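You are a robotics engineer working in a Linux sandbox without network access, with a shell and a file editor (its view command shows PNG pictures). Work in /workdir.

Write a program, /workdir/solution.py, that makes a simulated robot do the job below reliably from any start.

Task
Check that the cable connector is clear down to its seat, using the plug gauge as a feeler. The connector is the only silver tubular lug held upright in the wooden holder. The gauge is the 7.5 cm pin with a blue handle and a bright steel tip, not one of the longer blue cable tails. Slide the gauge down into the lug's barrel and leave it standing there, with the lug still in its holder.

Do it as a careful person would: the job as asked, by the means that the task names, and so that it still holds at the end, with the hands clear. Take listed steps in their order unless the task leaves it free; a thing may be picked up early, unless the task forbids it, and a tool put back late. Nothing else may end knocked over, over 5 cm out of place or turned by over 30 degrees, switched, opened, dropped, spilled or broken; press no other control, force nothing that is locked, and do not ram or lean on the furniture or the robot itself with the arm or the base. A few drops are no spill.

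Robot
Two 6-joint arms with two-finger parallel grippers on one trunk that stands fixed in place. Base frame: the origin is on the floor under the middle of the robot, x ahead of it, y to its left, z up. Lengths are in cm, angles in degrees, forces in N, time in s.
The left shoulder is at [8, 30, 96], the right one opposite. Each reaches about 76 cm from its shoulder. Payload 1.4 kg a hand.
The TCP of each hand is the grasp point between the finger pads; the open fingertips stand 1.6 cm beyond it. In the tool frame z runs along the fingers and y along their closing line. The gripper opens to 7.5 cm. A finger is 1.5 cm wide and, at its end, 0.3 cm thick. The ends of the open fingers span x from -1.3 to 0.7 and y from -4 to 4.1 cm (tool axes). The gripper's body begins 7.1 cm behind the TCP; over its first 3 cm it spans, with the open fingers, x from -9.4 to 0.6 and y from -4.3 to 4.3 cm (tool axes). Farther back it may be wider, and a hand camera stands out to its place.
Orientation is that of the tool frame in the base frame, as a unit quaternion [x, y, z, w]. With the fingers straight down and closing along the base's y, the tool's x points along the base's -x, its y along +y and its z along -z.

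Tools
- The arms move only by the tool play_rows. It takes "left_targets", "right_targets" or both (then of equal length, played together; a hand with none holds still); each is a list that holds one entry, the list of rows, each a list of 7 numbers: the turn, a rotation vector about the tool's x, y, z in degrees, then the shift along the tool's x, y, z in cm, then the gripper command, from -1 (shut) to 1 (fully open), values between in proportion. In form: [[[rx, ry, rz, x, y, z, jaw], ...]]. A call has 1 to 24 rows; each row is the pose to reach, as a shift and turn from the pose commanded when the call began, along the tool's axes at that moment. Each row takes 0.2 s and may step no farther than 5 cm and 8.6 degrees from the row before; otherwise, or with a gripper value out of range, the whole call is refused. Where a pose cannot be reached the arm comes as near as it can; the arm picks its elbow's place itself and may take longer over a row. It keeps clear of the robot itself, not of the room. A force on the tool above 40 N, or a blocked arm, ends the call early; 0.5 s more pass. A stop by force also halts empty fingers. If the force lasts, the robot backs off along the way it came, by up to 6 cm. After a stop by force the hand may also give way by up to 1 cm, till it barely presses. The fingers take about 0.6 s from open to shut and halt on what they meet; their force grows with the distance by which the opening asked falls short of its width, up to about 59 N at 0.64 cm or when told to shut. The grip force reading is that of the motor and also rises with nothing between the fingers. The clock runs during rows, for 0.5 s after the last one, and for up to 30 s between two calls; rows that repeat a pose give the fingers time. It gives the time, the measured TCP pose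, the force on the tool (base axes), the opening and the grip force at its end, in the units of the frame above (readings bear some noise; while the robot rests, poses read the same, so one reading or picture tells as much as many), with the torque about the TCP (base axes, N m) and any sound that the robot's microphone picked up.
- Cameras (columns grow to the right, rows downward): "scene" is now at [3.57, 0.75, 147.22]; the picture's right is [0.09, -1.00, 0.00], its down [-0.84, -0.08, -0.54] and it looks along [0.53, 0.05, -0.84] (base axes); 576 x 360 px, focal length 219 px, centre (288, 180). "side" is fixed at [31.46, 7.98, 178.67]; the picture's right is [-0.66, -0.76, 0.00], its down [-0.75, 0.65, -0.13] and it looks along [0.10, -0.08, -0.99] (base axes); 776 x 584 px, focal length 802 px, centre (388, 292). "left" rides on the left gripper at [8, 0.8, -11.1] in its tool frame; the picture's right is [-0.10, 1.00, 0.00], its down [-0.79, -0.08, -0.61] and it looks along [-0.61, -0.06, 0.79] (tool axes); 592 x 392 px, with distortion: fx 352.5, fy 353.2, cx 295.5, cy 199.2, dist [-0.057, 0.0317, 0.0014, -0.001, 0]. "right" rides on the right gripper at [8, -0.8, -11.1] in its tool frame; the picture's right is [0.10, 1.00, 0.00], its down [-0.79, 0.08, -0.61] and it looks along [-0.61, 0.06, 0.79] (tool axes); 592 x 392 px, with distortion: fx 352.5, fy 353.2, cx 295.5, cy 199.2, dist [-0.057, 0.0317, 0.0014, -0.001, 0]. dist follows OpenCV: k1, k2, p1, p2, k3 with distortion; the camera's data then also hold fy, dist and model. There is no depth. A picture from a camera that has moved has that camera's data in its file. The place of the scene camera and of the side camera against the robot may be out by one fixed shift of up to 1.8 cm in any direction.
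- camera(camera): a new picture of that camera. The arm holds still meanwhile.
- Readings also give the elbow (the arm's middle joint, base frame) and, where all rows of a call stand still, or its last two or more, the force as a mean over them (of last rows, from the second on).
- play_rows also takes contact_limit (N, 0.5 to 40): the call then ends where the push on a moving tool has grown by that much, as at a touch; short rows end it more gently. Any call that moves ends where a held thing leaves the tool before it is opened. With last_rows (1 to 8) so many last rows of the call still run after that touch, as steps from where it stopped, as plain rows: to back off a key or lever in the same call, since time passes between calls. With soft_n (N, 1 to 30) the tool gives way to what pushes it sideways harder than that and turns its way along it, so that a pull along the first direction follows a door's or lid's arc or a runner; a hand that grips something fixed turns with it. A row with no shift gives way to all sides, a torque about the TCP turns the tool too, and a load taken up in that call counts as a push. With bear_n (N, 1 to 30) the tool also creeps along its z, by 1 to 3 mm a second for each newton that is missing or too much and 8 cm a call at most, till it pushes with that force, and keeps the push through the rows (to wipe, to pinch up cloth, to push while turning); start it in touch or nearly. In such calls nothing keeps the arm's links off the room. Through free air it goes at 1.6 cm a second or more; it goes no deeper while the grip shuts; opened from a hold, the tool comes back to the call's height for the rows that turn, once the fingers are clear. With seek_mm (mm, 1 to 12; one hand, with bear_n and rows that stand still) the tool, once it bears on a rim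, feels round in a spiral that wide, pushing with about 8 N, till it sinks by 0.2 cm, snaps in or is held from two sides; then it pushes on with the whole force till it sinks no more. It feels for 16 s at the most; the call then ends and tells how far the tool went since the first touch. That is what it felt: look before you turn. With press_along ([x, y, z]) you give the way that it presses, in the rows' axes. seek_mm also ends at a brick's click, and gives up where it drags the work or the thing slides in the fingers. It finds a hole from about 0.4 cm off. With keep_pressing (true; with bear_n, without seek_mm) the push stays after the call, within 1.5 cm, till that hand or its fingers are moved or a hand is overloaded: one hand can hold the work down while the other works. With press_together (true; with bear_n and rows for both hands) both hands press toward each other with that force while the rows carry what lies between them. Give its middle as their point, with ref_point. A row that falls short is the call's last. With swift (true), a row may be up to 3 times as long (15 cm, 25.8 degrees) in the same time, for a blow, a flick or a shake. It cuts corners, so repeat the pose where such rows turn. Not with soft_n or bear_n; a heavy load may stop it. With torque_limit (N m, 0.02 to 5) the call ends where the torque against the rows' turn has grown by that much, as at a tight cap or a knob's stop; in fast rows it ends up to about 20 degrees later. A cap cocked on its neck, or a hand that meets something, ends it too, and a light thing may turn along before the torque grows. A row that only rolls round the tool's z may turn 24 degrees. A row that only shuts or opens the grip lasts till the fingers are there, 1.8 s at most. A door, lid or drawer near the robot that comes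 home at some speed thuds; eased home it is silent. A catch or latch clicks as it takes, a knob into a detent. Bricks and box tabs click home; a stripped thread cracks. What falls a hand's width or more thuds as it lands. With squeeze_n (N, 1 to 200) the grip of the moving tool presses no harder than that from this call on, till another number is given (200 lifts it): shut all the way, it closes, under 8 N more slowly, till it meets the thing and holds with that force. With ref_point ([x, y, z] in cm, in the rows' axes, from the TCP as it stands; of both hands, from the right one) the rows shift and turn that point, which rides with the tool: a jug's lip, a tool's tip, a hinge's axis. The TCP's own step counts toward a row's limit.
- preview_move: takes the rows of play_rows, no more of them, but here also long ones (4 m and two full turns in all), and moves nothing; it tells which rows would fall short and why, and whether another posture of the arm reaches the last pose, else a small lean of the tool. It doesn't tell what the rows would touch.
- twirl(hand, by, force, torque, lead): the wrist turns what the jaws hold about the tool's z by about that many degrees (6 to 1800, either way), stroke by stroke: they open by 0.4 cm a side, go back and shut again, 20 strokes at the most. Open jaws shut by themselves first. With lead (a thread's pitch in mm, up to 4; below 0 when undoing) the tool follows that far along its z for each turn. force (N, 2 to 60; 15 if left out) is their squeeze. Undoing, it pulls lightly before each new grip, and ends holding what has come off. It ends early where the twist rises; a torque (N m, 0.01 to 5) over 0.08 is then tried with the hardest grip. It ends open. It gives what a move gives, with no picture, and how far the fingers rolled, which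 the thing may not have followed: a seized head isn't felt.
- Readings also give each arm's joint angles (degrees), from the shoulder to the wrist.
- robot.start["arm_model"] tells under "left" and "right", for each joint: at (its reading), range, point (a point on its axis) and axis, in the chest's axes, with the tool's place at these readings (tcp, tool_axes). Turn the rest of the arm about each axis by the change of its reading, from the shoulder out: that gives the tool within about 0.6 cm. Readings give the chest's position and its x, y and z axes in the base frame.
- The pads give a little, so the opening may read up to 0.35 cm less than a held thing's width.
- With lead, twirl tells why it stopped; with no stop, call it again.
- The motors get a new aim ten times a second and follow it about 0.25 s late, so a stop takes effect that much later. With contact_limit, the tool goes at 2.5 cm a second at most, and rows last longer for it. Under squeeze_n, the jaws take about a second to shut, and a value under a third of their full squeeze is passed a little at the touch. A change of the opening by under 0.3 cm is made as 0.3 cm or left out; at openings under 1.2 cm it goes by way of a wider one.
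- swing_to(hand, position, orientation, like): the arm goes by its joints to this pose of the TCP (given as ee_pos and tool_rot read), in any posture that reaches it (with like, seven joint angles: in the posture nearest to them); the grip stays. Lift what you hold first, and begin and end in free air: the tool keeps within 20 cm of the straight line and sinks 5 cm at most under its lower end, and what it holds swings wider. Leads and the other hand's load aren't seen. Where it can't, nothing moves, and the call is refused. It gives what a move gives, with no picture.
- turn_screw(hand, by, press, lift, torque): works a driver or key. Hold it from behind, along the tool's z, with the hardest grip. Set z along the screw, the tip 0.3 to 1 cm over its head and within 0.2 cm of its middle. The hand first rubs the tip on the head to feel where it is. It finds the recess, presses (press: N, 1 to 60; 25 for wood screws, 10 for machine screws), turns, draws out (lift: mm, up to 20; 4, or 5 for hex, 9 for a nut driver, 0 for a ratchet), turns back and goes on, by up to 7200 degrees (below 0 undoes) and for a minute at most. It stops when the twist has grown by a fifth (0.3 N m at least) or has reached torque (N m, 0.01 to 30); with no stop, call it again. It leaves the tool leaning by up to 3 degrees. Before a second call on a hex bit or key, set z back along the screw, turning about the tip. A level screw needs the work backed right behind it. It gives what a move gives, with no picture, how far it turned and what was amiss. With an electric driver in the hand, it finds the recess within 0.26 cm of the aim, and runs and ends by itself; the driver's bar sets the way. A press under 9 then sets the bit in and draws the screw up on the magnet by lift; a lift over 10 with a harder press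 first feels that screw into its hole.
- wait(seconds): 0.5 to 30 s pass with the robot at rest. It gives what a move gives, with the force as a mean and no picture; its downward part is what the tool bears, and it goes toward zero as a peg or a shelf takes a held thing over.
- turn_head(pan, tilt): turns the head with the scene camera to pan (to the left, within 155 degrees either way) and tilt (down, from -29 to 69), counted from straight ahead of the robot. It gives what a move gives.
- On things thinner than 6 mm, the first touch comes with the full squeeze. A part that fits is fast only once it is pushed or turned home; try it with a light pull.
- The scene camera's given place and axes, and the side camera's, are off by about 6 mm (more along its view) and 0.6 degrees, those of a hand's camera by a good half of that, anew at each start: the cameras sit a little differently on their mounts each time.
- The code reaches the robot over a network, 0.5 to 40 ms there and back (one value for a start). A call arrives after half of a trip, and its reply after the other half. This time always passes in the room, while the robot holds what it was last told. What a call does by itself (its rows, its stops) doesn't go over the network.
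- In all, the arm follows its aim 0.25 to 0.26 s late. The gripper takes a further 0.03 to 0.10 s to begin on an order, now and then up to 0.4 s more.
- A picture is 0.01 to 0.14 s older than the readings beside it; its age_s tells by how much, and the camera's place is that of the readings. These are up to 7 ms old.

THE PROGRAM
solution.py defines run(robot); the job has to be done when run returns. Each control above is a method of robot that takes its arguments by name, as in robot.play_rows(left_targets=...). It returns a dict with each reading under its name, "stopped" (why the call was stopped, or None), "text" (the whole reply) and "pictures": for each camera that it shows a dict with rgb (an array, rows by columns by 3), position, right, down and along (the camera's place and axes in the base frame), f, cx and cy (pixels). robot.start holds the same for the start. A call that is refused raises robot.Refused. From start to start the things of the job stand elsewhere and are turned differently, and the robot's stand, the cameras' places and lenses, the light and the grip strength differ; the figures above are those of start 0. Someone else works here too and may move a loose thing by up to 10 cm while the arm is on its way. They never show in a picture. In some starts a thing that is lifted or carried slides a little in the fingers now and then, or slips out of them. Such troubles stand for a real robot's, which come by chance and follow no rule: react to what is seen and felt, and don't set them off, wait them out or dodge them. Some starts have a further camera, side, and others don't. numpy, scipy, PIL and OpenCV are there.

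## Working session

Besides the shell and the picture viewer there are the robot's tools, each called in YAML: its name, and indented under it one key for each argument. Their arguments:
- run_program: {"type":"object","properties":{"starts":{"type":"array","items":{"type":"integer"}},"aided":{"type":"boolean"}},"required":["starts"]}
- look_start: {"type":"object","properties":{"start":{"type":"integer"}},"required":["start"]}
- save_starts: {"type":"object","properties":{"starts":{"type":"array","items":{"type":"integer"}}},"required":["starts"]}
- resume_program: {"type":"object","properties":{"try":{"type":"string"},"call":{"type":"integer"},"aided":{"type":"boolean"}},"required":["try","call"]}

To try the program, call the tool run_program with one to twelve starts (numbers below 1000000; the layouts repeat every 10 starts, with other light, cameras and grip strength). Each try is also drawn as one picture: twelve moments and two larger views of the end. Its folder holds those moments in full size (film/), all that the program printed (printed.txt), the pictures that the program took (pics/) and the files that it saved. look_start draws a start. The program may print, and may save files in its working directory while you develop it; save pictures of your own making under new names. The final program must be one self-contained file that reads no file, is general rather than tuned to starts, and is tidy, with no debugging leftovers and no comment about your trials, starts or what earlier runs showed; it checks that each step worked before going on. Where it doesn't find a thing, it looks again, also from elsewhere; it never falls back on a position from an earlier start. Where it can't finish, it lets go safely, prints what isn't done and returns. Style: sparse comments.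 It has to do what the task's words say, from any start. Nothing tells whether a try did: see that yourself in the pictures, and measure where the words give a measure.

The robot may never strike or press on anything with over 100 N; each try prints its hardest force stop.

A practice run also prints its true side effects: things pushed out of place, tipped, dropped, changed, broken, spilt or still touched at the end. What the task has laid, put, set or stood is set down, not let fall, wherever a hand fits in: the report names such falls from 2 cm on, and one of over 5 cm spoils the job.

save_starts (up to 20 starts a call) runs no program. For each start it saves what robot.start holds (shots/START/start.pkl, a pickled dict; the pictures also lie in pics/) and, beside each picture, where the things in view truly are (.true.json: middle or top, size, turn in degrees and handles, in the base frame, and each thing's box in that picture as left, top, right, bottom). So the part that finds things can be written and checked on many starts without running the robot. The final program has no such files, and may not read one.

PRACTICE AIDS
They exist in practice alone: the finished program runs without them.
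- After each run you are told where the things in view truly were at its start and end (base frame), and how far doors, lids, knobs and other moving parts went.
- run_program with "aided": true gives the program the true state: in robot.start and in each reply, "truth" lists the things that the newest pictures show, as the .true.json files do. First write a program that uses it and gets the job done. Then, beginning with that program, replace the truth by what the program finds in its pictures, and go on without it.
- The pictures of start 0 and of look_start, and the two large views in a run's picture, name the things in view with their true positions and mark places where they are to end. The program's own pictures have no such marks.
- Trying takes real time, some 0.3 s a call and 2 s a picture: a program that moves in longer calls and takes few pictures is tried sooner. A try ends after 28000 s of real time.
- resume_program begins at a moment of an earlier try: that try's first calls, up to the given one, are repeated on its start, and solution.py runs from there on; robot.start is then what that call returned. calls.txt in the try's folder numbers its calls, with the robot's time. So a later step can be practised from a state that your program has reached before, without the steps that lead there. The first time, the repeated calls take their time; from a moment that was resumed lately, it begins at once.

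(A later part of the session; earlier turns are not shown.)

run_program:
  starts: [0,1,2,3,4,5,6,7,8,9]
  aided: true

```text
start 0: the program ran to its end; ended at 164 s after 120 calls; force stops 0; side effects: none; picture: runs/013_start0/film.png
truly, at the start (base frame, cm): plug gauge middle [47.6, 13.1, 84.5], turned -152.0 degrees; first lug barrel top [52.0, -2.4, 88.7], turned -180.0 degrees; stripped tail middle [50.0, -22.4, 84.6], turned -90.0 degrees; stripped tail middle [55.0, -22.4, 84.6], turned -90.0 degrees; wire brush middle [55.0, 45.0, 86.0], turned -90.0 degrees; lug holder middle [52.0, -5.4, 85.5], turned -180.0 degrees; lug crimper pointer middle [68.0, 21.5, 91.5], turned to 0.0 degrees (shut 0.0, open 240.0); large aluminium cable lug middle [52.0, -2.4, 88.2], turned -180.0 degrees; sleeved joint middle [49.0, -65.0, 85.1], turned -90.0 degrees; sponge middle [77.0, -35.0, 85.6]; lug crimper release valve middle [64.4, -1.5, 91.4], turned to 90.0 degrees (shut 0.0, open 90.0); sleeved joint middle [55.0, -65.0, 85.1], turned -90.0 degrees; lug crimper pump lever middle [67.2, -8.5, 105.4], turned to -0.0 degrees (shut 0.0, open 32.0); lug top drawer middle [61.9, 55.0, 66.3], slid to 0.0 (shut 0.0, open 36.0); gland top drawer middle [61.9, 5.0, 66.3], slid to 0.0 (shut 0.0, open 36.0); lug crimper die middle [73.0, 4.8, 92.1], slid to 0.0 (shut 0.0, open 4.0)
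truly, at the end (base frame, cm): plug gauge middle [52.1, -2.5, 92.3], turned 79.0 degrees; first lug barrel top [52.1, -2.4, 88.7], turned 180.0 degrees; wire brush middle [55.0, 45.0, 86.0], turned -90.0 degrees; stripped tail middle [50.0, -22.4, 84.6], turned -90.0 degrees; sleeved joint middle [49.0, -65.0, 85.1], turned -90.0 degrees; stripped tail middle [55.0, -22.4, 84.6], turned -90.0 degrees; sleeved joint middle [55.0, -65.0, 85.1], turned -90.0 degrees; lug crimper pointer middle [68.0, 21.5, 91.5], turned to 0.0 degrees (shut 0.0, open 240.0)
truly, parts that move: lug crimper pointer turns from 0 (shut) to 240 (open) degrees: 0 at the start, 0 to 0 on the way, 0 at the end; lug crimper release valve turns from 0 (shut) to 90 (open) degrees: 90 at the start, 90 to 90 on the way, 90 at the end; lug crimper pump lever turns from 0 (shut) to 32 (open) degrees: -0 at the start, -0 to -0 on the way, -0 at the end; lug top drawer slides from 0 (shut) to 360 (open) mm: 0 at the start, 0 to 0 on the way, 0 at the end; gland top drawer slides from 0 (shut) to 360 (open) mm: 0 at the start, 0 to 0 on the way, 0 at the end; lug crimper die slides from 0 (shut) to 40 (open) mm: 0 at the start, 0 to 0 on the way, 0 at the end; gland second drawer slides from 0 (shut) to 360 (open) mm: 0 at the start, 0 to 0 on the way, 0 at the end
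The gauge stands in the lug's barrel, down at the seat.
['FAULT gauge_moved']

start 1: the program ran to its end; ended at 231 s after 154 calls; force stops 0; side effects: none; picture: runs/013_start1/film.png
truly, at the start (base frame, cm): plug gauge middle [50.7, 19.9, 84.5], turned 94.0 degrees; first lug barrel top [47.0, 4.4, 88.7], turned 180.0 degrees; stripped tail middle [45.0, -15.6, 84.6], turned -90.0 degrees; stripped tail middle [50.0, -15.6, 84.6], turned -90.0 degrees; wire brush middle [50.0, 50.0, 86.0], turned -90.0 degrees; lug crimper pointer middle [63.0, 26.5, 91.5], turned to 0.0 degrees (shut 0.0, open 240.0); large aluminium cable lug middle [47.0, 4.4, 88.2], turned 180.0 degrees; lug holder middle [47.0, 1.4, 85.5], turned -180.0 degrees; sleeved joint middle [50.0, -60.0, 85.1], turned -90.0 degrees; sponge middle [72.0, -30.0, 85.6]; lug crimper release valve middle [59.4, 3.5, 91.4], turned to 90.0 degrees (shut 0.0, open 90.0); gland top drawer middle [56.9, 10.0, 66.3], slid to 0.0 (shut 0.0, open 36.0); lug crimper die middle [68.0, 9.8, 92.1], slid to 0.0 (shut 0.0, open 4.0); lug crimper pump lever middle [62.2, -3.5, 105.4], turned to -0.0 degrees (shut 0.0, open 32.0); lug top drawer middle [56.9, 60.0, 66.3], slid to 0.0 (shut 0.0, open 36.0); cap cupboard left door middle [40.9, -32.6, 44.2], turned to 0.0 degrees (shut 0.0, open 105.0)
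truly, at the end (base frame, cm): plug gauge middle [47.0, 3.6, 92.3], turned 49.0 degrees; first lug barrel top [47.2, 4.1, 88.7], turned 180.0 degrees; wire brush middle [50.0, 50.0, 86.0], turned -90.0 degrees; sleeved joint middle [44.0, -60.0, 85.1], turned -90.0 degrees; sleeved joint middle [50.0, -60.0, 85.1], turned -90.0 degrees; stripped tail middle [45.0, -15.6, 84.6], turned -90.0 degrees; stripped tail middle [50.0, -15.6, 84.6], turned -90.0 degrees; lug crimper pointer middle [63.0, 26.5, 91.5], turned to 0.0 degrees (shut 0.0, open 240.0); large aluminium cable lug middle [47.2, 4.2, 88.2], turned 180.0 degrees
truly, parts that move: lug crimper pointer turns from 0 (shut) to 240 (open) degrees: 0 at the start, 0 to 0 on the way, 0 at the end; lug crimper release valve turns from 0 (shut) to 90 (open) degrees: 90 at the start, 90 to 90 on the way, 90 at the end; gland top drawer slides from 0 (shut) to 360 (open) mm: 0 at the start, 0 to 0 on the way, 0 at the end; lug crimper die slides from 0 (shut) to 40 (open) mm: 0 at the start, 0 to 0 on the way, 0 at the end; lug crimper pump lever turns from 0 (shut) to 32 (open) degrees: -0 at the start, -0 to -0 on the way, -0 at the end; lug top drawer slides from 0 (shut) to 360 (open) mm: 0 at the start, 0 to 0 on the way, 0 at the end; cap cupboard left door turns from 0 (shut) to 105 (open) degrees: 0 at the start, 0 to 0 on the way, 0 at the end; gland second drawer slides from 0 (shut) to 360 (open) mm: 0 at the start, 0 to 0 on the way, 0 at the end
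The gauge stands in the lug's barrel, down at the seat.
['FAULT holder_moved', 'TROUBLE the holder is not where it was']

start 2: the program ran to its end; ended at 210 s after 149 calls; force stops 0; side effects: none; picture: runs/013_start2/film.png
truly, at the start (base frame, cm): plug gauge middle [52.7, 20.2, 84.5], turned 128.0 degrees; first lug barrel top [47.0, 7.5, 88.7], turned -180.0 degrees; stripped tail middle [45.0, -12.5, 84.6], turned -90.0 degrees; wire brush middle [50.0, 50.0, 86.0], turned -90.0 degrees; stripped tail middle [50.0, -12.5, 84.6], turned -90.0 degrees; lug crimper pointer middle [63.0, 26.5, 91.5], turned to 0.0 degrees (shut 0.0, open 240.0); large aluminium cable lug middle [47.0, 7.5, 88.2], turned -180.0 degrees; lug holder middle [47.0, 4.5, 85.5], turned -180.0 degrees; sponge middle [72.0, -30.0, 85.6]; lug crimper release valve middle [59.4, 3.5, 91.4], turned to 90.0 degrees (shut 0.0, open 90.0); gland top drawer middle [56.9, 10.0, 66.3], slid to 0.0 (shut 0.0, open 36.0); lug crimper die middle [68.0, 9.8, 92.1], slid to 0.0 (shut 0.0, open 4.0); lug crimper pump lever middle [62.2, -3.5, 105.4], turned to -0.0 degrees (shut 0.0, open 32.0); lug top drawer middle [56.9, 60.0, 66.3], slid to 0.0 (shut 0.0, open 36.0); cap cupboard left door middle [40.9, -32.6, 44.2], turned to 0.0 degrees (shut 0.0, open 105.0)
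truly, at the end (base frame, cm): plug gauge middle [47.1, 7.5, 92.3], turned -68.0 degrees; first lug barrel top [47.1, 7.5, 88.7], turned 180.0 degrees; wire brush middle [50.0, 50.0, 86.0], turned -90.0 degrees; sleeved joint middle [44.0, -60.0, 85.1], turned -90.0 degrees; sleeved joint middle [50.0, -60.0, 85.1], turned -90.0 degrees; stripped tail middle [45.0, -12.5, 84.6], turned -90.0 degrees; lug crimper pointer middle [63.0, 26.5, 91.5], turned to 0.0 degrees (shut 0.0, open 240.0); large aluminium cable lug middle [47.1, 7.5, 88.2], turned 180.0 degrees; stripped tail middle [50.0, -12.5, 84.6], turned -90.0 degrees; lug holder middle [47.0, 4.5, 85.5], turned 180.0 degrees
truly, parts that move: lug crimper pointer turns from 0 (shut) to 240 (open) degrees: 0 at the start, 0 to 0 on the way, 0 at the end; lug crimper release valve turns from 0 (shut) to 90 (open) degrees: 90 at the start, 90 to 90 on the way, 90 at the end; gland top drawer slides from 0 (shut) to 360 (open) mm: 0 at the start, 0 to 0 on the way, 0 at the end; lug crimper die slides from 0 (shut) to 40 (open) mm: 0 at the start, 0 to 0 on the way, 0 at the end; lug crimper pump lever turns from 0 (shut) to 32 (open) degrees: -0 at the start, -0 to -0 on the way, -0 at the end; lug top drawer slides from 0 (shut) to 360 (open) mm: 0 at the start, 0 to 0 on the way, 0 at the end; cap cupboard left door turns from 0 (shut) to 105 (open) degrees: 0 at the start, 0 to 0 on the way, 0 at the end; gland second drawer slides from 0 (shut) to 360 (open) mm: 0 at the start, 0 to 0 on the way, 0 at the end
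The gauge stands in the lug's barrel, down at the seat.
['FAULT drop_early', 'TROUBLE the gauge has left the fingers']

start 3: the program ran to its end; ended at 145 s after 101 calls; force stops 0; side effects: none; picture: runs/013_start3/film.png
truly, at the start (base frame, cm): plug gauge middle [45.3, 3.7, 84.5], turned 137.0 degrees; first lug barrel top [47.0, -26.0, 88.7], turned 180.0 degrees; lug holder middle [47.0, -29.0, 85.5], turned 180.0 degrees; large aluminium cable lug middle [47.0, -26.0, 88.2], turned 180.0 degrees; wire brush middle [50.0, 40.0, 86.0], turned -90.0 degrees; stripped tail middle [45.0, -46.0, 84.6], turned -90.0 degrees; stripped tail middle [50.0, -46.0, 84.6], turned -90.0 degrees; lug crimper release valve middle [59.4, -6.5, 91.4], turned to 90.0 degrees (shut 0.0, open 90.0); lug crimper pump lever middle [62.2, -13.5, 105.4], turned to -0.0 degrees (shut 0.0, open 32.0); sponge middle [72.0, -40.0, 85.6]; lug top drawer middle [56.9, 50.0, 66.3], slid to 0.0 (shut 0.0, open 36.0); sleeved joint middle [44.0, -70.0, 85.1], turned -90.0 degrees; sleeved joint middle [50.0, -70.0, 85.1], turned -90.0 degrees; gland top drawer middle [56.9, 0.0, 66.3], slid to 0.0 (shut 0.0, open 36.0); lug crimper die middle [68.0, -0.2, 92.1], slid to 0.0 (shut 0.0, open 4.0)
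truly, at the end (base frame, cm): plug gauge middle [47.1, -27.3, 92.2], turned 90.0 degrees; first lug barrel top [47.0, -26.4, 88.6], turned 180.0 degrees; stripped tail middle [45.0, -46.0, 84.6], turned -90.0 degrees; large aluminium cable lug middle [47.0, -26.4, 88.2], turned 180.0 degrees; lug holder middle [47.0, -29.0, 85.5], turned 180.0 degrees; wire brush middle [50.0, 40.0, 86.0], turned -90.0 degrees; stripped tail middle [50.0, -46.0, 84.6], turned -90.0 degrees; sleeved joint middle [44.0, -70.0, 85.1], turned -90.0 degrees; sleeved joint middle [50.0, -70.0, 85.1], turned -90.0 degrees; lug crimper pump lever middle [62.2, -13.5, 105.4], turned to -0.0 degrees (shut 0.0, open 32.0); sponge middle [72.0, -40.0, 85.6]
truly, parts that move: lug crimper release valve turns from 0 (shut) to 90 (open) degrees: 90 at the start, 90 to 90 on the way, 90 at the end; lug crimper pump lever turns from 0 (shut) to 32 (open) degrees: -0 at the start, -0 to -0 on the way, -0 at the end; lug top drawer slides from 0 (shut) to 360 (open) mm: 0 at the start, 0 to 0 on the way, 0 at the end; gland top drawer slides from 0 (shut) to 360 (open) mm: 0 at the start, 0 to 0 on the way, 0 at the end; lug crimper die slides from 0 (shut) to 40 (open) mm: 0 at the start, 0 to 0 on the way, 0 at the end; gland second drawer slides from 0 (shut) to 360 (open) mm: 0 at the start, 0 to 0 on the way, 0 at the end
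The gauge stands in the lug's barrel, down at the seat.
['FAULT drop_late', 'TROUBLE the gauge has left the fingers']

start 4: the program ran to its end; ended at 154 s after 104 calls; force stops 0; side effects: none; picture: runs/013_start4/film.png
truly, at the start (base frame, cm): plug gauge middle [48.9, -0.3, 84.5], turned -147.0 degrees; first lug barrel top [52.0, -16.4, 88.7], turned 180.0 degrees; stripped tail middle [50.0, -36.4, 84.6], turned -90.0 degrees; lug holder middle [52.0, -19.4, 85.5], turned -180.0 degrees; stripped tail middle [55.0, -36.4, 84.6], turned -90.0 degrees; large aluminium cable lug middle [52.0, -16.4, 88.2], turned 180.0 degrees; wire brush middle [55.0, 45.0, 86.0], turned -90.0 degrees; lug crimper pointer middle [68.0, 21.5, 91.5], turned to 0.0 degrees (shut 0.0, open 240.0); sleeved joint middle [49.0, -65.0, 85.1], turned -90.0 degrees; sponge middle [77.0, -35.0, 85.6]; lug crimper release valve middle [64.4, -1.5, 91.4], turned to 90.0 degrees (shut 0.0, open 90.0); sleeved joint middle [55.0, -65.0, 85.1], turned -90.0 degrees; lug crimper pump lever middle [67.2, -8.5, 105.4], turned to -0.0 degrees (shut 0.0, open 32.0); lug top drawer middle [61.9, 55.0, 66.3], slid to 0.0 (shut 0.0, open 36.0); gland top drawer middle [61.9, 5.0, 66.3], slid to 0.0 (shut 0.0, open 36.0); lug crimper die middle [73.0, 4.8, 92.1], slid to 0.0 (shut 0.0, open 4.0)
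truly, at the end (base frame, cm): plug gauge middle [52.1, -17.3, 92.3], turned 90.0 degrees; first lug barrel top [52.0, -16.7, 88.7], turned 180.0 degrees; stripped tail middle [50.0, -36.4, 84.6], turned -90.0 degrees; wire brush middle [55.0, 45.0, 86.0], turned -90.0 degrees; stripped tail middle [55.0, -36.4, 84.6], turned -90.0 degrees; lug holder middle [52.0, -19.4, 85.5], turned 180.0 degrees; large aluminium cable lug middle [52.0, -16.7, 88.2], turned 180.0 degrees; sleeved joint middle [49.0, -65.0, 85.1], turned -90.0 degrees; sleeved joint middle [55.0, -65.0, 85.1], turned -90.0 degrees; lug crimper pointer middle [68.0, 21.5, 91.5], turned to 0.0 degrees (shut 0.0, open 240.0); insulation strip middle [52.0, 76.0, 87.1], turned -90.0 degrees
truly, parts that move: lug crimper pointer turns from 0 (shut) to 240 (open) degrees: 0 at the start, 0 to 0 on the way, 0 at the end; lug crimper release valve turns from 0 (shut) to 90 (open) degrees: 90 at the start, 90 to 90 on the way, 90 at the end; lug crimper pump lever turns from 0 (shut) to 32 (open) degrees: -0 at the start, -0 to -0 on the way, -0 at the end; lug top drawer slides from 0 (shut) to 360 (open) mm: 0 at the start, 0 to 0 on the way, 0 at the end; gland top drawer slides from 0 (shut) to 360 (open) mm: 0 at the start, 0 to 0 on the way, 0 at the end; lug crimper die slides from 0 (shut) to 40 (open) mm: 0 at the start, 0 to 0 on the way, 0 at the end; gland second drawer slides from 0 (shut) to 360 (open) mm: 0 at the start, 0 to 0 on the way, 0 at the end
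The gauge stands in the lug's barrel, down at the seat.
['FAULT drop_end', 'TROUBLE the gauge has left the fingers']

start 5: the program ran to its end; ended at 281 s after 191 calls; force stops 0; side effects: none; picture: runs/013_start5/film.png
truly, at the start (base frame, cm): plug gauge middle [44.4, -5.4, 84.5], turned -91.0 degrees; first lug barrel top [53.4, -13.0, 88.7], turned -180.0 degrees; stripped tail middle [51.4, -33.0, 84.6], turned -90.0 degrees; wire brush middle [50.0, 40.0, 86.0], turned -90.0 degrees; stripped tail middle [56.4, -33.0, 84.6], turned -90.0 degrees; lug holder middle [53.4, -16.0, 85.5], turned -180.0 degrees; large aluminium cable lug middle [53.4, -13.0, 88.2], turned -180.0 degrees; lug crimper pointer middle [63.0, 16.5, 91.5], turned to 0.0 degrees (shut 0.0, open 240.0); lug crimper release valve middle [59.4, -6.5, 91.4], turned to 90.0 degrees (shut 0.0, open 90.0); lug crimper pump lever middle [62.2, -13.5, 105.4], turned to -0.0 degrees (shut 0.0, open 32.0); sponge middle [72.0, -40.0, 85.6]; lug top drawer middle [56.9, 50.0, 66.3], slid to 0.0 (shut 0.0, open 36.0); sleeved joint middle [44.0, -70.0, 85.1], turned -90.0 degrees; gland top drawer middle [56.9, 0.0, 66.3], slid to 0.0 (shut 0.0, open 36.0); lug crimper die middle [68.0, -0.2, 92.1], slid to 0.0 (shut 0.0, open 4.0); sleeved joint middle [50.0, -70.0, 85.1], turned -90.0 degrees
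truly, at the end (base frame, cm): plug gauge middle [53.6, -13.9, 92.3], turned 72.0 degrees; first lug barrel top [53.5, -13.3, 88.7], turned 180.0 degrees; wire brush middle [50.0, 40.0, 86.0], turned -90.0 degrees; stripped tail middle [51.4, -33.0, 84.6], turned -90.0 degrees; stripped tail middle [56.4, -33.0, 84.6], turned -90.0 degrees; lug holder middle [53.4, -16.0, 85.5], turned 180.0 degrees; large aluminium cable lug middle [53.5, -13.3, 88.2], turned 180.0 degrees; sleeved joint middle [44.0, -70.0, 85.1], turned -90.0 degrees; sleeved joint middle [50.0, -70.0, 85.1], turned -90.0 degrees; lug crimper pump lever middle [62.2, -13.5, 105.4], turned to -0.0 degrees (shut 0.0, open 32.0); lug crimper pointer middle [63.0, 16.5, 91.5], turned to 0.0 degrees (shut 0.0, open 240.0); sponge middle [72.0, -40.0, 85.6]
truly, parts that move: lug crimper pointer turns from 0 (shut) to 240 (open) degrees: 0 at the start, 0 to 0 on the way, 0 at the end; lug crimper release valve turns from 0 (shut) to 90 (open) degrees: 90 at the start, 90 to 90 on the way, 90 at the end; lug crimper pump lever turns from 0 (shut) to 32 (open) degrees: -0 at the start, -0 to -0 on the way, -0 at the end; lug top drawer slides from 0 (shut) to 360 (open) mm: 0 at the start, 0 to 0 on the way, 0 at the end; gland top drawer slides from 0 (shut) to 360 (open) mm: 0 at the start, 0 to 0 on the way, 0 at the end; lug crimper die slides from 0 (shut) to 40 (open) mm: 0 at the start, 0 to 0 on the way, 0 at the end; gland second drawer slides from 0 (shut) to 360 (open) mm: 0 at the start, 0 to 0 on the way, 0 at the end
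The gauge stands in the lug's barrel, down at the seat.
['FAULT slid', 'TROUBLE there is no room for the hand at the lug']

start 6: the program ran to its end; ended at 175 s after 125 calls; force stops 0; side effects: none; picture: runs/013_start6/film.png
truly, at the start (base frame, cm): plug gauge middle [43.5, 5.8, 84.5], turned 101.0 degrees; first lug barrel top [47.0, -14.8, 88.7], turned 180.0 degrees; stripped tail middle [45.0, -34.8, 84.6], turned -90.0 degrees; stripped tail middle [50.0, -34.8, 84.6], turned -90.0 degrees; lug holder middle [47.0, -17.8, 85.5], turned -180.0 degrees; wire brush middle [50.0, 45.0, 86.0], turned -90.0 degrees; large aluminium cable lug middle [47.0, -14.8, 88.2], turned 180.0 degrees; lug crimper pointer middle [63.0, 21.5, 91.5], turned to 0.0 degrees (shut 0.0, open 240.0); sponge middle [72.0, -35.0, 85.6]; lug crimper release valve middle [59.4, -1.5, 91.4], turned to 90.0 degrees (shut 0.0, open 90.0); lug crimper pump lever middle [62.2, -8.5, 105.4], turned to -0.0 degrees (shut 0.0, open 32.0); sleeved joint middle [44.0, -65.0, 85.1], turned -90.0 degrees; sleeved joint middle [50.0, -65.0, 85.1], turned -90.0 degrees; gland top drawer middle [56.9, 5.0, 66.3], slid to 0.0 (shut 0.0, open 36.0); lug top drawer middle [56.9, 55.0, 66.3], slid to 0.0 (shut 0.0, open 36.0); lug crimper die middle [68.0, 4.8, 92.1], slid to 0.0 (shut 0.0, open 4.0)
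truly, at the end (base frame, cm): plug gauge middle [47.1, -16.1, 92.2], turned 87.0 degrees; first lug barrel top [47.0, -15.2, 88.6], turned 180.0 degrees; stripped tail middle [45.0, -34.8, 84.6], turned -90.0 degrees; wire brush middle [50.0, 45.0, 86.0], turned -90.0 degrees; stripped tail middle [50.0, -34.8, 84.6], turned -90.0 degrees; lug holder middle [47.0, -17.8, 85.5], turned 180.0 degrees; large aluminium cable lug middle [47.0, -15.2, 88.2], turned 180.0 degrees; sleeved joint middle [44.0, -65.0, 85.1], turned -90.0 degrees; sleeved joint middle [50.0, -65.0, 85.1], turned -90.0 degrees; lug crimper pointer middle [63.0, 21.5, 91.5], turned to 0.0 degrees (shut 0.0, open 240.0); lug crimper pump lever middle [62.2, -8.5, 105.4], turned to -0.0 degrees (shut 0.0, open 32.0)
truly, parts that move: lug crimper pointer turns from 0 (shut) to 240 (open) degrees: 0 at the start, 0 to 0 on the way, 0 at the end; lug crimper release valve turns from 0 (shut) to 90 (open) degrees: 90 at the start, 90 to 90 on the way, 90 at the end; lug crimper pump lever turns from 0 (shut) to 32 (open) degrees: -0 at the start, -0 to -0 on the way, -0 at the end; gland top drawer slides from 0 (shut) to 360 (open) mm: 0 at the start, 0 to 0 on the way, 0 at the end; lug top drawer slides from 0 (shut) to 360 (open) mm: 0 at the start, 0 to 0 on the way, 0 at the end; lug crimper die slides from 0 (shut) to 40 (open) mm: 0 at the start, 0 to 0 on the way, 0 at the end; cap cupboard left door turns from 0 (shut) to 105 (open) degrees: 0 at the start, 0 to 0 on the way, 0 at the end; gland second drawer slides from 0 (shut) to 360 (open) mm: 0 at the start, 0 to 0 on the way, 0 at the end
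The gauge stands in the lug's barrel, down at the seat.
['FAULT holder_moved_small']

start 7: the program ran to its end; ended at 183 s after 129 calls; force stops 0; side effects: none; picture: runs/013_start7/film.png
truly, at the start (base frame, cm): plug gauge middle [48.6, 15.5, 84.5], turned -26.0 degrees; first lug barrel top [52.9, -8.0, 88.7], turned -180.0 degrees; stripped tail middle [50.9, -28.0, 84.6], turned -90.0 degrees; wire brush middle [50.0, 45.0, 86.0], turned -90.0 degrees; stripped tail middle [55.9, -28.0, 84.6], turned -90.0 degrees; lug holder middle [52.9, -11.0, 85.5], turned -180.0 degrees; lug crimper pointer middle [63.0, 21.5, 91.5], turned to 0.0 degrees (shut 0.0, open 240.0); large aluminium cable lug middle [52.9, -8.0, 88.2], turned -180.0 degrees; sponge middle [72.0, -35.0, 85.6]; lug crimper release valve middle [59.4, -1.5, 91.4], turned to 90.0 degrees (shut 0.0, open 90.0); sleeved joint middle [44.0, -65.0, 85.1], turned -90.0 degrees; lug crimper pump lever middle [62.2, -8.5, 105.4], turned to -0.0 degrees (shut 0.0, open 32.0); sleeved joint middle [50.0, -65.0, 85.1], turned -90.0 degrees; lug top drawer middle [56.9, 55.0, 66.3], slid to 0.0 (shut 0.0, open 36.0); gland top drawer middle [56.9, 5.0, 66.3], slid to 0.0 (shut 0.0, open 36.0); lug crimper die middle [68.0, 4.8, 92.1], slid to 0.0 (shut 0.0, open 4.0)
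truly, at the end (base frame, cm): plug gauge middle [52.7, -7.1, 92.3], turned -40.0 degrees; first lug barrel top [53.0, -7.6, 88.7], turned 180.0 degrees; wire brush middle [50.0, 45.0, 86.0], turned -90.0 degrees; stripped tail middle [50.9, -28.0, 84.6], turned -90.0 degrees; sleeved joint middle [44.0, -65.0, 85.1], turned -90.0 degrees; stripped tail middle [55.9, -28.0, 84.6], turned -90.0 degrees; sleeved joint middle [50.0, -65.0, 85.1], turned -90.0 degrees; lug crimper pointer middle [63.0, 21.5, 91.5], turned to 0.0 degrees (shut 0.0, open 240.0); lug holder middle [52.9, -11.0, 85.5], turned 180.0 degrees; large aluminium cable lug middle [53.0, -7.7, 88.2], turned 180.0 degrees
truly, parts that move: lug crimper pointer turns from 0 (shut) to 240 (open) degrees: 0 at the start, 0 to 0 on the way, 0 at the end; lug crimper release valve turns from 0 (shut) to 90 (open) degrees: 90 at the start, 90 to 90 on the way, 90 at the end; lug crimper pump lever turns from 0 (shut) to 32 (open) degrees: -0 at the start, -0 to -0 on the way, -0 at the end; lug top drawer slides from 0 (shut) to 360 (open) mm: 0 at the start, 0 to 0 on the way, 0 at the end; gland top drawer slides from 0 (shut) to 360 (open) mm: 0 at the start, 0 to 0 on the way, 0 at the end; lug crimper die slides from 0 (shut) to 40 (open) mm: 0 at the start, 0 to 0 on the way, 0 at the end; cap cupboard left door turns from 0 (shut) to 105 (open) degrees: 0 at the start, 0 to 0 on the way, 0 at the end; gland second drawer slides from 0 (shut) to 360 (open) mm: 0 at the start, 0 to 0 on the way, 0 at the end
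The gauge stands in the lug's barrel, down at the seat.
['FAULT gauge_moved_small', 'TROUBLE the gauge is not under the hand']

start 8: the program ran to its end; ended at 397 s after 242 calls; force stops 0; side effects: plug gauge on the floor; picture: runs/013_start8/film.png
truly, at the start (base frame, cm): plug gauge middle [41.6, 21.5, 84.5], turned -73.0 degrees; first lug barrel top [47.0, 2.5, 88.7], turned -180.0 degrees; stripped tail middle [45.0, -17.5, 84.6], turned -90.0 degrees; wire brush middle [50.0, 45.0, 86.0], turned -90.0 degrees; stripped tail middle [50.0, -17.5, 84.6], turned -90.0 degrees; lug crimper pointer middle [63.0, 21.5, 91.5], turned to 0.0 degrees (shut 0.0, open 240.0); large aluminium cable lug middle [47.0, 2.5, 88.2], turned -180.0 degrees; lug holder middle [47.0, -0.5, 85.5], turned -180.0 degrees; sponge middle [72.0, -35.0, 85.6]; lug crimper release valve middle [59.4, -1.5, 91.4], turned to 90.0 degrees (shut 0.0, open 90.0); lug crimper pump lever middle [62.2, -8.5, 105.4], turned to -0.0 degrees (shut 0.0, open 32.0); sleeved joint middle [44.0, -65.0, 85.1], turned -90.0 degrees; sleeved joint middle [50.0, -65.0, 85.1], turned -90.0 degrees; lug top drawer middle [56.9, 55.0, 66.3], slid to 0.0 (shut 0.0, open 36.0); gland top drawer middle [56.9, 5.0, 66.3], slid to 0.0 (shut 0.0, open 36.0); lug crimper die middle [68.0, 4.8, 92.1], slid to 0.0 (shut 0.0, open 4.0)
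truly, at the end (base frame, cm): plug gauge middle [37.1, 18.7, 0.5], turned 157.0 degrees; first lug barrel top [47.0, 2.5, 88.7], turned -180.0 degrees; wire brush middle [50.0, 45.0, 86.0], turned -90.0 degrees; stripped tail middle [45.2, -17.4, 84.6], turned -90.0 degrees; sleeved joint middle [44.0, -65.0, 85.1], turned -90.0 degrees; stripped tail middle [50.3, -17.3, 84.6], turned -90.0 degrees; sleeved joint middle [50.0, -65.0, 85.1], turned -90.0 degrees; lug crimper pointer middle [63.0, 21.5, 91.5], turned to 0.0 degrees (shut 0.0, open 240.0); large aluminium cable lug middle [47.0, 2.5, 88.2], turned -180.0 degrees
truly, parts that move: lug crimper pointer turns from 0 (shut) to 240 (open) degrees: 0 at the start, 0 to 0 on the way, 0 at the end; lug crimper release valve turns from 0 (shut) to 90 (open) degrees: 90 at the start, 90 to 90 on the way, 90 at the end; lug crimper pump lever turns from 0 (shut) to 32 (open) degrees: -0 at the start, -0 to -0 on the way, -0 at the end; lug top drawer slides from 0 (shut) to 360 (open) mm: 0 at the start, 0 to 0 on the way, 0 at the end; gland top drawer slides from 0 (shut) to 360 (open) mm: 0 at the start, 0 to 0 on the way, 0 at the end; lug crimper die slides from 0 (shut) to 40 (open) mm: 0 at the start, 0 to 0 on the way, 0 at the end; gland second drawer slides from 0 (shut) to 360 (open) mm: 0 at the start, 0 to 0 on the way, 0 at the end
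Not done: the gauge is not in the lug's barrel (the gauge is not under the hand).
['FAULT drop_late', 'TROUBLE the gauge has left the fingers', 'TROUBLE the gauge is not under the hand', 'TROUBLE the gauge could not be taken the right way round', '   AGAIN True', '   AGAIN True', '   AGAIN True', "TROUBLE the gauge and the lug's mouth are not seen", 'TROUBLE the gauge is not under the hand', '   AGAIN True', '   AGAIN True', '   AGAIN True', "TROUBLE the gauge and the lug's mouth are not seen", 'TROUBLE the gauge is not under the hand']

start 9: the program ran to its end; ended at 285 s after 149 calls; force stops 0; side effects: plug gauge on the floor; plug gauge was dropped, not set down; picture: runs/013_start9/film.png
truly, at the start (base frame, cm): plug gauge middle [62.8, 4.4, 84.5], turned -176.0 degrees; first lug barrel top [62.0, -5.1, 88.7], turned -180.0 degrees; stripped tail middle [60.0, -25.1, 84.6], turned -90.0 degrees; stripped tail middle [65.0, -25.1, 84.6], turned -90.0 degrees; wire brush middle [65.0, 40.0, 86.0], turned -90.0 degrees; lug holder middle [62.0, -8.1, 85.5], turned -180.0 degrees; large aluminium cable lug middle [62.0, -5.1, 88.2], turned -180.0 degrees; lug crimper pointer middle [78.0, 16.5, 91.5], turned to 0.0 degrees (shut 0.0, open 240.0); lug crimper release valve middle [74.4, -6.5, 91.4], turned to 90.0 degrees (shut 0.0, open 90.0); lug top drawer middle [71.9, 50.0, 66.3], slid to 0.0 (shut 0.0, open 36.0); lug crimper pump lever middle [77.2, -13.5, 105.4], turned to -0.0 degrees (shut 0.0, open 32.0)
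truly, at the end (base frame, cm): plug gauge middle [56.8, 18.5, 0.5], turned -123.0 degrees; first lug barrel top [62.0, -5.1, 88.7], turned -180.0 degrees; stripped tail middle [60.0, -25.1, 84.6], turned -90.0 degrees; wire brush middle [65.0, 40.0, 86.0], turned -90.0 degrees; stripped tail middle [65.0, -25.1, 84.6], turned -90.0 degrees; insulation strip middle [58.7, 71.0, 87.1], turned -90.0 degrees; sleeved joint middle [59.0, -70.0, 85.1], turned -90.0 degrees
truly, parts that move: lug crimper pointer turns from 0 (shut) to 240 (open) degrees: 0 at the start, 0 to 0 on the way, 0 at the end; lug crimper release valve turns from 0 (shut) to 90 (open) degrees: 90 at the start, 90 to 90 on the way, 90 at the end; lug top drawer slides from 0 (shut) to 360 (open) mm: 0 at the start, 0 to 0 on the way, 0 at the end; lug crimper pump lever turns from 0 (shut) to 32 (open) degrees: -0 at the start, -0 to -0 on the way, -0 at the end; lug crimper die slides from 0 (shut) to 40 (open) mm: 0 at the start, 0 to 0 on the way, 0 at the end; gland top drawer slides from 0 (shut) to 360 (open) mm: 0 at the start, 0 to 0 on the way, 0 at the end; gland second drawer slides from 0 (shut) to 360 (open) mm: 0 at the start, 0 to 0 on the way, 0 at the end
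Not done: the gauge is not in the lug's barrel (the gauge lies where no hand can take it).
['FAULT drop_end', 'TROUBLE the gauge has left the fingers', 'TROUBLE the gauge lies where no hand can take it', 'TROUBLE the gauge lies where no hand can take it', 'TROUBLE the gauge lies where no hand can take it', 'TROUBLE the gauge lies where no hand can take it', 'TROUBLE the gauge lies where no hand can take it', 'TROUBLE the gauge lies where no hand can take it']
```

```bash
cd /workdir; grep -v "sink\|settle\|holder support\|watch off" runs/013_start8/notes.txt | cut -c1-190 | head -120
```

```text
  overview (array([46.86, -2.09, 84.  ]), np.float64(90.03463548794389)) [41.2  21.69 84.6 ] [ 50.15 -19.2   84.6 ] [ 45.08 -19.18  84.6 ]
   survey left [46.99  0.42 83.57  1.91  0.01]
   survey right [47.12 -0.16 83.62  1.41 -0.02]
   insertion left 9.95 -90.0 1.83 [ 0. 70.] [20. 20.] [29. 32.] [2.94 2.06] [1.16 3.7 ]
   insertion right 10.47 50.0 1.83 [-90. -20.] [26. 26.] [29. 32.] [2.75 2.26] [5.11 1.41]
    blob [39.68 23.67 84.57] 3.96 1.3 [0.03 0.51] 0.97 [25.61 24.21] [40.39 23.44 83.39]
  gauge [40.9  23.68 84.59] -73.93 {'right': np.float64(-2.05), 'left': np.float64(2.02)}
    blob [41.09 23.34 84.57] 3.92 1.08 [0.08 0.62] 0.95 [17.89 17.26] [41.08 23.52 83.97]
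   hover sees [41.08 23.52 83.97] -72.24 tool [40.85 23.72 88.45]
   width 1.04 z 84.89
   insertion left 9.95 -90.0 1.83 [ 0. 70.] [20. 20.] [29. 32.] [2.94 2.06] [1.16 3.7 ]
FAULT drop_late
TROUBLE the gauge has left the fingers
  overview (array([47.08,  0.15, 84.  ]), np.float64(90.02832137979567)) [ 50.33 -17.    84.6 ] [ 45.27 -16.96  84.6 ]
   survey left [47.03  0.38 83.59  2.21  0.02]
   survey right [47.34  0.03 83.56  1.44  0.  ]
   insertion left 9.94 -90.0 1.83 [ 0. 70.] [20. 20.] [29. 32.] [2.94 2.04] [1.16 3.7 ]
   insertion right 10.47 50.0 1.83 [-90. -20.] [26. 26.] [29. 32.] [2.66 2.26] [5.11 1.41]
    blob [ 45.26 -17.81  84.57] 5.49 1.23 [0.92 0.75] 0.87 [22.66 22.76] [ 45.12 -17.19  84.86]
    blob [ 50.2  -17.42  84.57] 5.54 1.37 [0.56 0.4 ] 0.86 [24.39 24.82] [ 50.12 -18.14  84.78]
    blob [ 44.15 -14.99  84.57] 5.31 1.36 [0.23 0.35] 0.85 [24.03 23.77] [ 44.43 -14.68  84.24]
    blob [ 48.59 -14.74  84.57] 5.15 1.47 [0.53 0.33] 0.83 [26.35 26.31] [ 48.76 -14.37  84.47]
  gauge [ 44.43 -14.68  84.57] -91.78 {'right': np.float64(0.9), 'left': np.float64(-4.44)}
    blob [ 45.43 -17.34  84.57] 5.52 1.16 [0.64 0.72] 0.85 [17.2  17.27] [ 45.36 -16.59  84.77]
    blob [ 50.26 -17.04  84.57] 5.5 1.25 [0.35 0.66] 0.85 [18.66 18.61] [ 50.18 -16.24  84.65]
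   hover sees [ 50.18 -16.24  84.65] -86.82 tool [ 44.22 -14.72  88.97]
  gauge [ 50.18 -16.24  84.57] -86.82 {'right': np.float64(-1.29), 'left': np.float64(-5.39)}
    blob [ 44.94 -16.76  84.57] 5.55 1.2 [0.71 0.58] 0.83 [17.37 17.94] [ 44.99 -16.13  84.88]
    blob [ 49.76 -16.49  84.57] 5.54 1.16 [0.63 0.5 ] 0.85 [16.7  17.41] [ 49.71 -15.82  85.01]
TROUBLE the gauge is not under the hand
  overview (array([47.17,  0.19, 84.  ]), np.float64(90.02832139283419)) [ 50.43 -16.94  84.6 ] [ 45.37 -16.9   84.6 ]
   survey left [47.01  0.35 83.57  2.13  0.02]
   survey right [47.08 -0.14 83.74  2.43 -0.01]
   insertion left 9.96 -80.0 1.83 [ 0. 70.] [20. 20.] [29. 32.] [2.45 2.08] [1.16 3.7 ]
   insertion right 10.47 50.0 1.83 [-90. -20.] [26. 26.] [29. 32.] [2.77 2.26] [5.11 1.41]
    blob [ 45.21 -17.73  84.57] 5.5 1.24 [0.47 0.86] 0.87 [22.59 22.97] [ 45.2  -18.42  84.75]
    blob [ 50.16 -17.36  84.57] 5.55 1.37 [0.54 0.43] 0.87 [24.57 25.03] [ 50.07 -18.1   84.8 ]
  gauge [ 45.2  -18.42  84.57] -86.35 {'right': np.float64(0.72), 'left': np.float64(-7.24)}
    blob [ 49.36 -16.11  84.57] 5.55 1.22 [0.39 0.6 ] 0.86 [15.91 16.29] [ 49.27 -15.62  84.73]
    blob [ 44.53 -16.42  84.57] 5.53 1.14 [0.54 0.37] 0.86 [15.18 15.54] [ 44.5  -15.94  84.72]
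   hover sees [ 49.27 -15.62  84.73] -86.46 tool [ 45.38 -18.46  88.54]
  gauge [ 49.27 -15.62  84.57] -86.46 {'right': np.float64(-0.93), 'left': np.float64(-5.56)}
    blob [ 44.9  -16.65  84.57] 5.55 1.18 [0.74 0.39] 0.86 [17.35 18.  ] [ 44.96 -16.    84.95]
    blob [ 49.75 -16.37  84.57] 5.55 1.15 [0.33 0.44] 0.85 [17.01 17.68] [ 49.68 -15.72  84.97]
   hover sees [ 44.96 -16.    84.95] 93.82 tool [ 49.41 -15.9   88.98]
  gauge [ 44.96 -16.    84.57] 93.82 {'right': np.float64(2.01), 'left': np.float64(-3.17)}
    blob [ 44.84 -16.56  84.57] 5.59 1.12 [0.4  0.28] 0.86 [17.91 17.3 ] [ 44.93 -17.52  84.26]
    blob [ 49.79 -15.84  84.57] 4.6 1.25 [0.72 0.03] 0.91 [17.54 18.01] [ 49.62 -15.58  84.95]
   hover sees [ 49.62 -15.58  84.95] 93.27 tool [ 44.92 -16.14  88.25]
  gauge [ 49.62 -15.58  84.57] 93.27 {'right': np.float64(2.01), 'left': np.float64(-2.7)}
    blob [ 49.81 -16.34  84.57] 5.57 1.15 [0.67 0.44] 0.86 [18.15 17.82] [ 49.88 -17.16  84.51]
    blob [ 44.9  -16.41  84.57] 5.04 1.18 [0.58 0.05] 0.87 [16.5  18.14] [ 45.21 -15.75  86.05]
   hover sees [ 45.21 -15.75  86.05] 94.18 tool [ 49.49 -15.82  88.77]
  gauge [ 45.21 -15.75  84.57] 94.18 {'right': np.float64(2.01), 'left': np.float64(-3.17)}
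    blob [ 44.79 -16.41  84.57] 5.57 1.14 [0.47 0.34] 0.85 [17.52 17.3 ] [ 44.84 -17.17  84.6 ]
    blob [ 49.72 -15.39  84.57] 4.04 1.23 [0.64 0.04] 0.82 [16.75 17.81] [ 49.38 -15.3   85.59]
   hover sees [ 49.38 -15.3   85.59] 93.69 tool [ 45.35 -15.89  88.25]
  gauge [ 49.38 -15.3   84.57] 93.69 {'right': np.float64(2.01), 'left': np.float64(-2.76)}
    blob [ 49.84 -16.32  84.57] 5.57 1.15 [0.62 0.49] 0.86 [18.4  18.04] [ 49.9  -17.15  84.49]
    blob [ 44.92 -16.22  84.57] 4.68 1.19 [0.55 0.04] 0.87 [17.85 18.25] [ 44.99 -15.92  84.89]
   hover sees [ 44.99 -15.92  84.89] 93.93 tool [ 49.39 -15.45  88.87]
  gauge [ 44.99 -15.92  84.57] 93.93 {'right': np.float64(2.01), 'left': np.float64(-3.17)}
    blob [ 44.82 -16.42  84.57] 5.58 1.12 [0.4  0.24] 0.85 [17.86 17.17] [ 44.91 -17.4   84.18]
    blob [ 49.75 -15.62  84.57] 4.48 1.24 [0.7  0.03] 0.91 [17.82 17.85] [ 49.73 -15.47  84.56]
   hover sees [ 49.73 -15.47  84.56] 93.49 tool [ 44.96 -16.03  88.16]
TROUBLE the gauge could not be taken the right way round
  overview (array([47.06,  0.11, 84.  ]), np.float64(90.02830991894008)) [ 50.33 -16.98  84.6 ] [ 45.25 -16.98  84.6 ]
   survey left [47.03  0.34 83.63  2.2   0.04]
   survey right [47.33  0.02 83.57  1.46 -0.  ]
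   insertion left 9.94 -90.0 1.83 [ 0. 70.] [20. 20.] [29. 32.] [2.94 2.03] [1.16 3.7 ]
   insertion right 10.47 50.0 1.83 [-90. -20.] [26. 26.] [29. 32.] [2.67 2.26] [5.11 1.41]
    blob [ 45.26 -17.8   84.57] 5.51 1.23 [0.51 0.86] 0.86 [22.35 22.74] [ 45.24 -18.47  84.76]
    blob [ 50.19 -17.41  84.57] 5.54 1.36 [0.52 0.41] 0.87 [24.4  24.77] [ 50.14 -18.1   84.74]
  gauge [ 45.24 -18.47  84.57] -86.37 {'right': np.float64(0.69), 'left': np.float64(-7.23)}
    blob [ 44.52 -16.4   84.57] 5.52 1.14 [0.57 0.36] 0.86 [15.09 15.38] [ 44.49 -15.96  84.65]
    blob [ 49.34 -16.1   84.57] 5.53 1.22 [0.41 0.56] 0.86 [15.8  16.12] [ 49.27 -15.64  84.69]
   hover sees [ 44.49 -15.96  84.65] 93.54 tool [ 45.39 -18.64  88.5 ]
  gauge [ 44.49 -15.96  84.57] 93.54 {'right': np.float64(2.01), 'left': np.float64(-3.19)}
    blob [ 44.83 -16.56  84.57] 5.56 1.16 [0.52 0.42] 0.86 [17.21 17.34] [ 44.85 -17.18  84.92]
    blob [ 49.79 -15.97  84.57] 4.89 1.26 [0.55 0.04] 0.92 [16.74 18.24] [ 49.26 -15.44  85.88]
   hover sees [ 49.26 -15.44  85.88] 93.16 tool [ 44.41 -16.03  88.25]
  gauge [ 49.26 -15.44  84.57] 93.16 {'right': np.float64(2.01), 'left': np.float64(-2.73)}
    blob [ 49.91 -16.51  84.57] 5.55 1.15 [0.62 0.54] 0.86 [18.35 18.16] [ 49.95 -17.25  84.65]
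    blob [ 44.96 -16.18  84.57] 4.27 1.16 [0.47 0.05] 0.9 [19.7  18.23] [ 44.71 -16.43  83.13]
   hover sees [ 44.71 -16.43  83.13] 93.48 tool [ 49.17 -15.4   88.89]
  gauge [ 44.71 -16.43  84.57] 93.48 {'right': np.float64(2.01), 'left': np.float64(-3.16)}
    blob [ 44.79 -16.45  84.57] 5.57 1.14 [0.51 0.25] 0.85 [17.65 17.36] [ 44.85 -17.28  84.52]
    blob [ 49.74 -16.03  84.57] 5.27 1.25 [0.81 0.03] 0.81 [17.64 18.25] [ 49.52 -16.09  85.17]
   hover sees [ 44.85 -17.28  84.52] 94.22 tool [ 44.64 -16.56  88.45]
    blob [ 49.76 -16.29  84.57] 5.45 1.25 [0.86 0.04] 0.81 [17.61 18.19] [ 49.56 -16.5   85.17]
    blob [ 44.81 -16.61  84.57] 5.56 1.15 [0.64 0.24] 0.85 [17.48 17.29] [ 44.86 -17.4   84.6 ]
   hover sees [ 44.86 -17.4   84.6 ] 94.11 tool [ 44.73 -17.01  88.47]
   width 1.15 z 85.86
   insertion right 10.47 50.0 1.83 [-90. -20.] [26. 26.] [29. 32.] [2.67 2.26] [5.11 1.41]
    track [0.67 0.55] [8.29 8.91]
   AGAIN True
    track [0.55 0.71] [7.3  6.89]
   AGAIN True
    track [0.14 0.48] [39.88 36.17]
   AGAIN True
TROUBLE the gauge and the lug's mouth are not seen
  overview (array([47.17,  0.18, 84.  ]), np.float64(90.02832139283419)) [ 50.44 -16.93  84.6 ] [ 45.59 -16.61  84.6 ]
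   survey left [47.03  0.39 83.56  1.96  0.01]
   survey right [47.36  0.01 83.56  1.35 -0.  ]
   insertion left 9.94 -80.0 1.83 [ 0. 70.] [20. 20.] [29. 32.] [2.45 2.04] [1.16 3.7 ]
   insertion right 10.47 50.0 1.83 [-90. -20.] [26. 26.] [29. 32.] [2.66 2.26] [5.11 1.41]
    blob [ 45.5  -17.63  84.57] 5.52 1.24 [0.42 0.83] 0.87 [22.67 23.01] [ 45.5  -18.3   84.71]
    blob [ 50.22 -17.39  84.57] 5.53 1.37 [0.85 0.52] 0.86 [24.76 24.94] [ 49.99 -16.79  84.9 ]
  gauge [ 45.5  -18.3   84.57] -86.18 {'right': np.float64(0.6), 'left': np.float64(-7.2)}
    blob [ 44.73 -16.27  84.57] 5.53 1.14 [0.46 0.38] 0.86 [14.83 15.27] [ 44.7  -15.77  84.8 ]
    blob [ 49.35 -16.11  84.57] 5.55 1.22 [0.42 0.58] 0.86 [15.66 16.07] [ 49.25 -15.62  84.75]
TROUBLE the gauge is not under the hand
  overview (array([47.2 ,  0.24, 84.  ]), np.float64(90.02832139842212)) [ 50.46 -16.93  84.6 ] [ 45.61 -16.61  84.6 ]
   survey left [47.01  0.34 83.57  2.25  0.03]
   survey right [47.06 -0.07 83.75  2.3  -0.03]
   insertion left 9.96 -90.0 1.83 [ 0. 70.] [20. 20.] [29. 32.] [2.94 2.07] [1.16 3.7 ]
   insertion right 10.47 50.0 1.83 [-90. -20.] [26. 26.] [29. 32.] [2.77 2.26] [5.11 1.41]
    blob [ 45.46 -17.64  84.57] 5.51 1.24 [0.42 0.84] 0.87 [22.69 23.01] [ 45.46 -18.32  84.7 ]
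    blob [ 50.18 -17.42  84.57] 5.53 1.37 [0.53 0.39] 0.87 [24.57 24.98] [ 50.11 -18.13  84.77]
  gauge [ 45.46 -18.32  84.57] -86.12 {'right': np.float64(0.61), 'left': np.float64(-7.23)}
```

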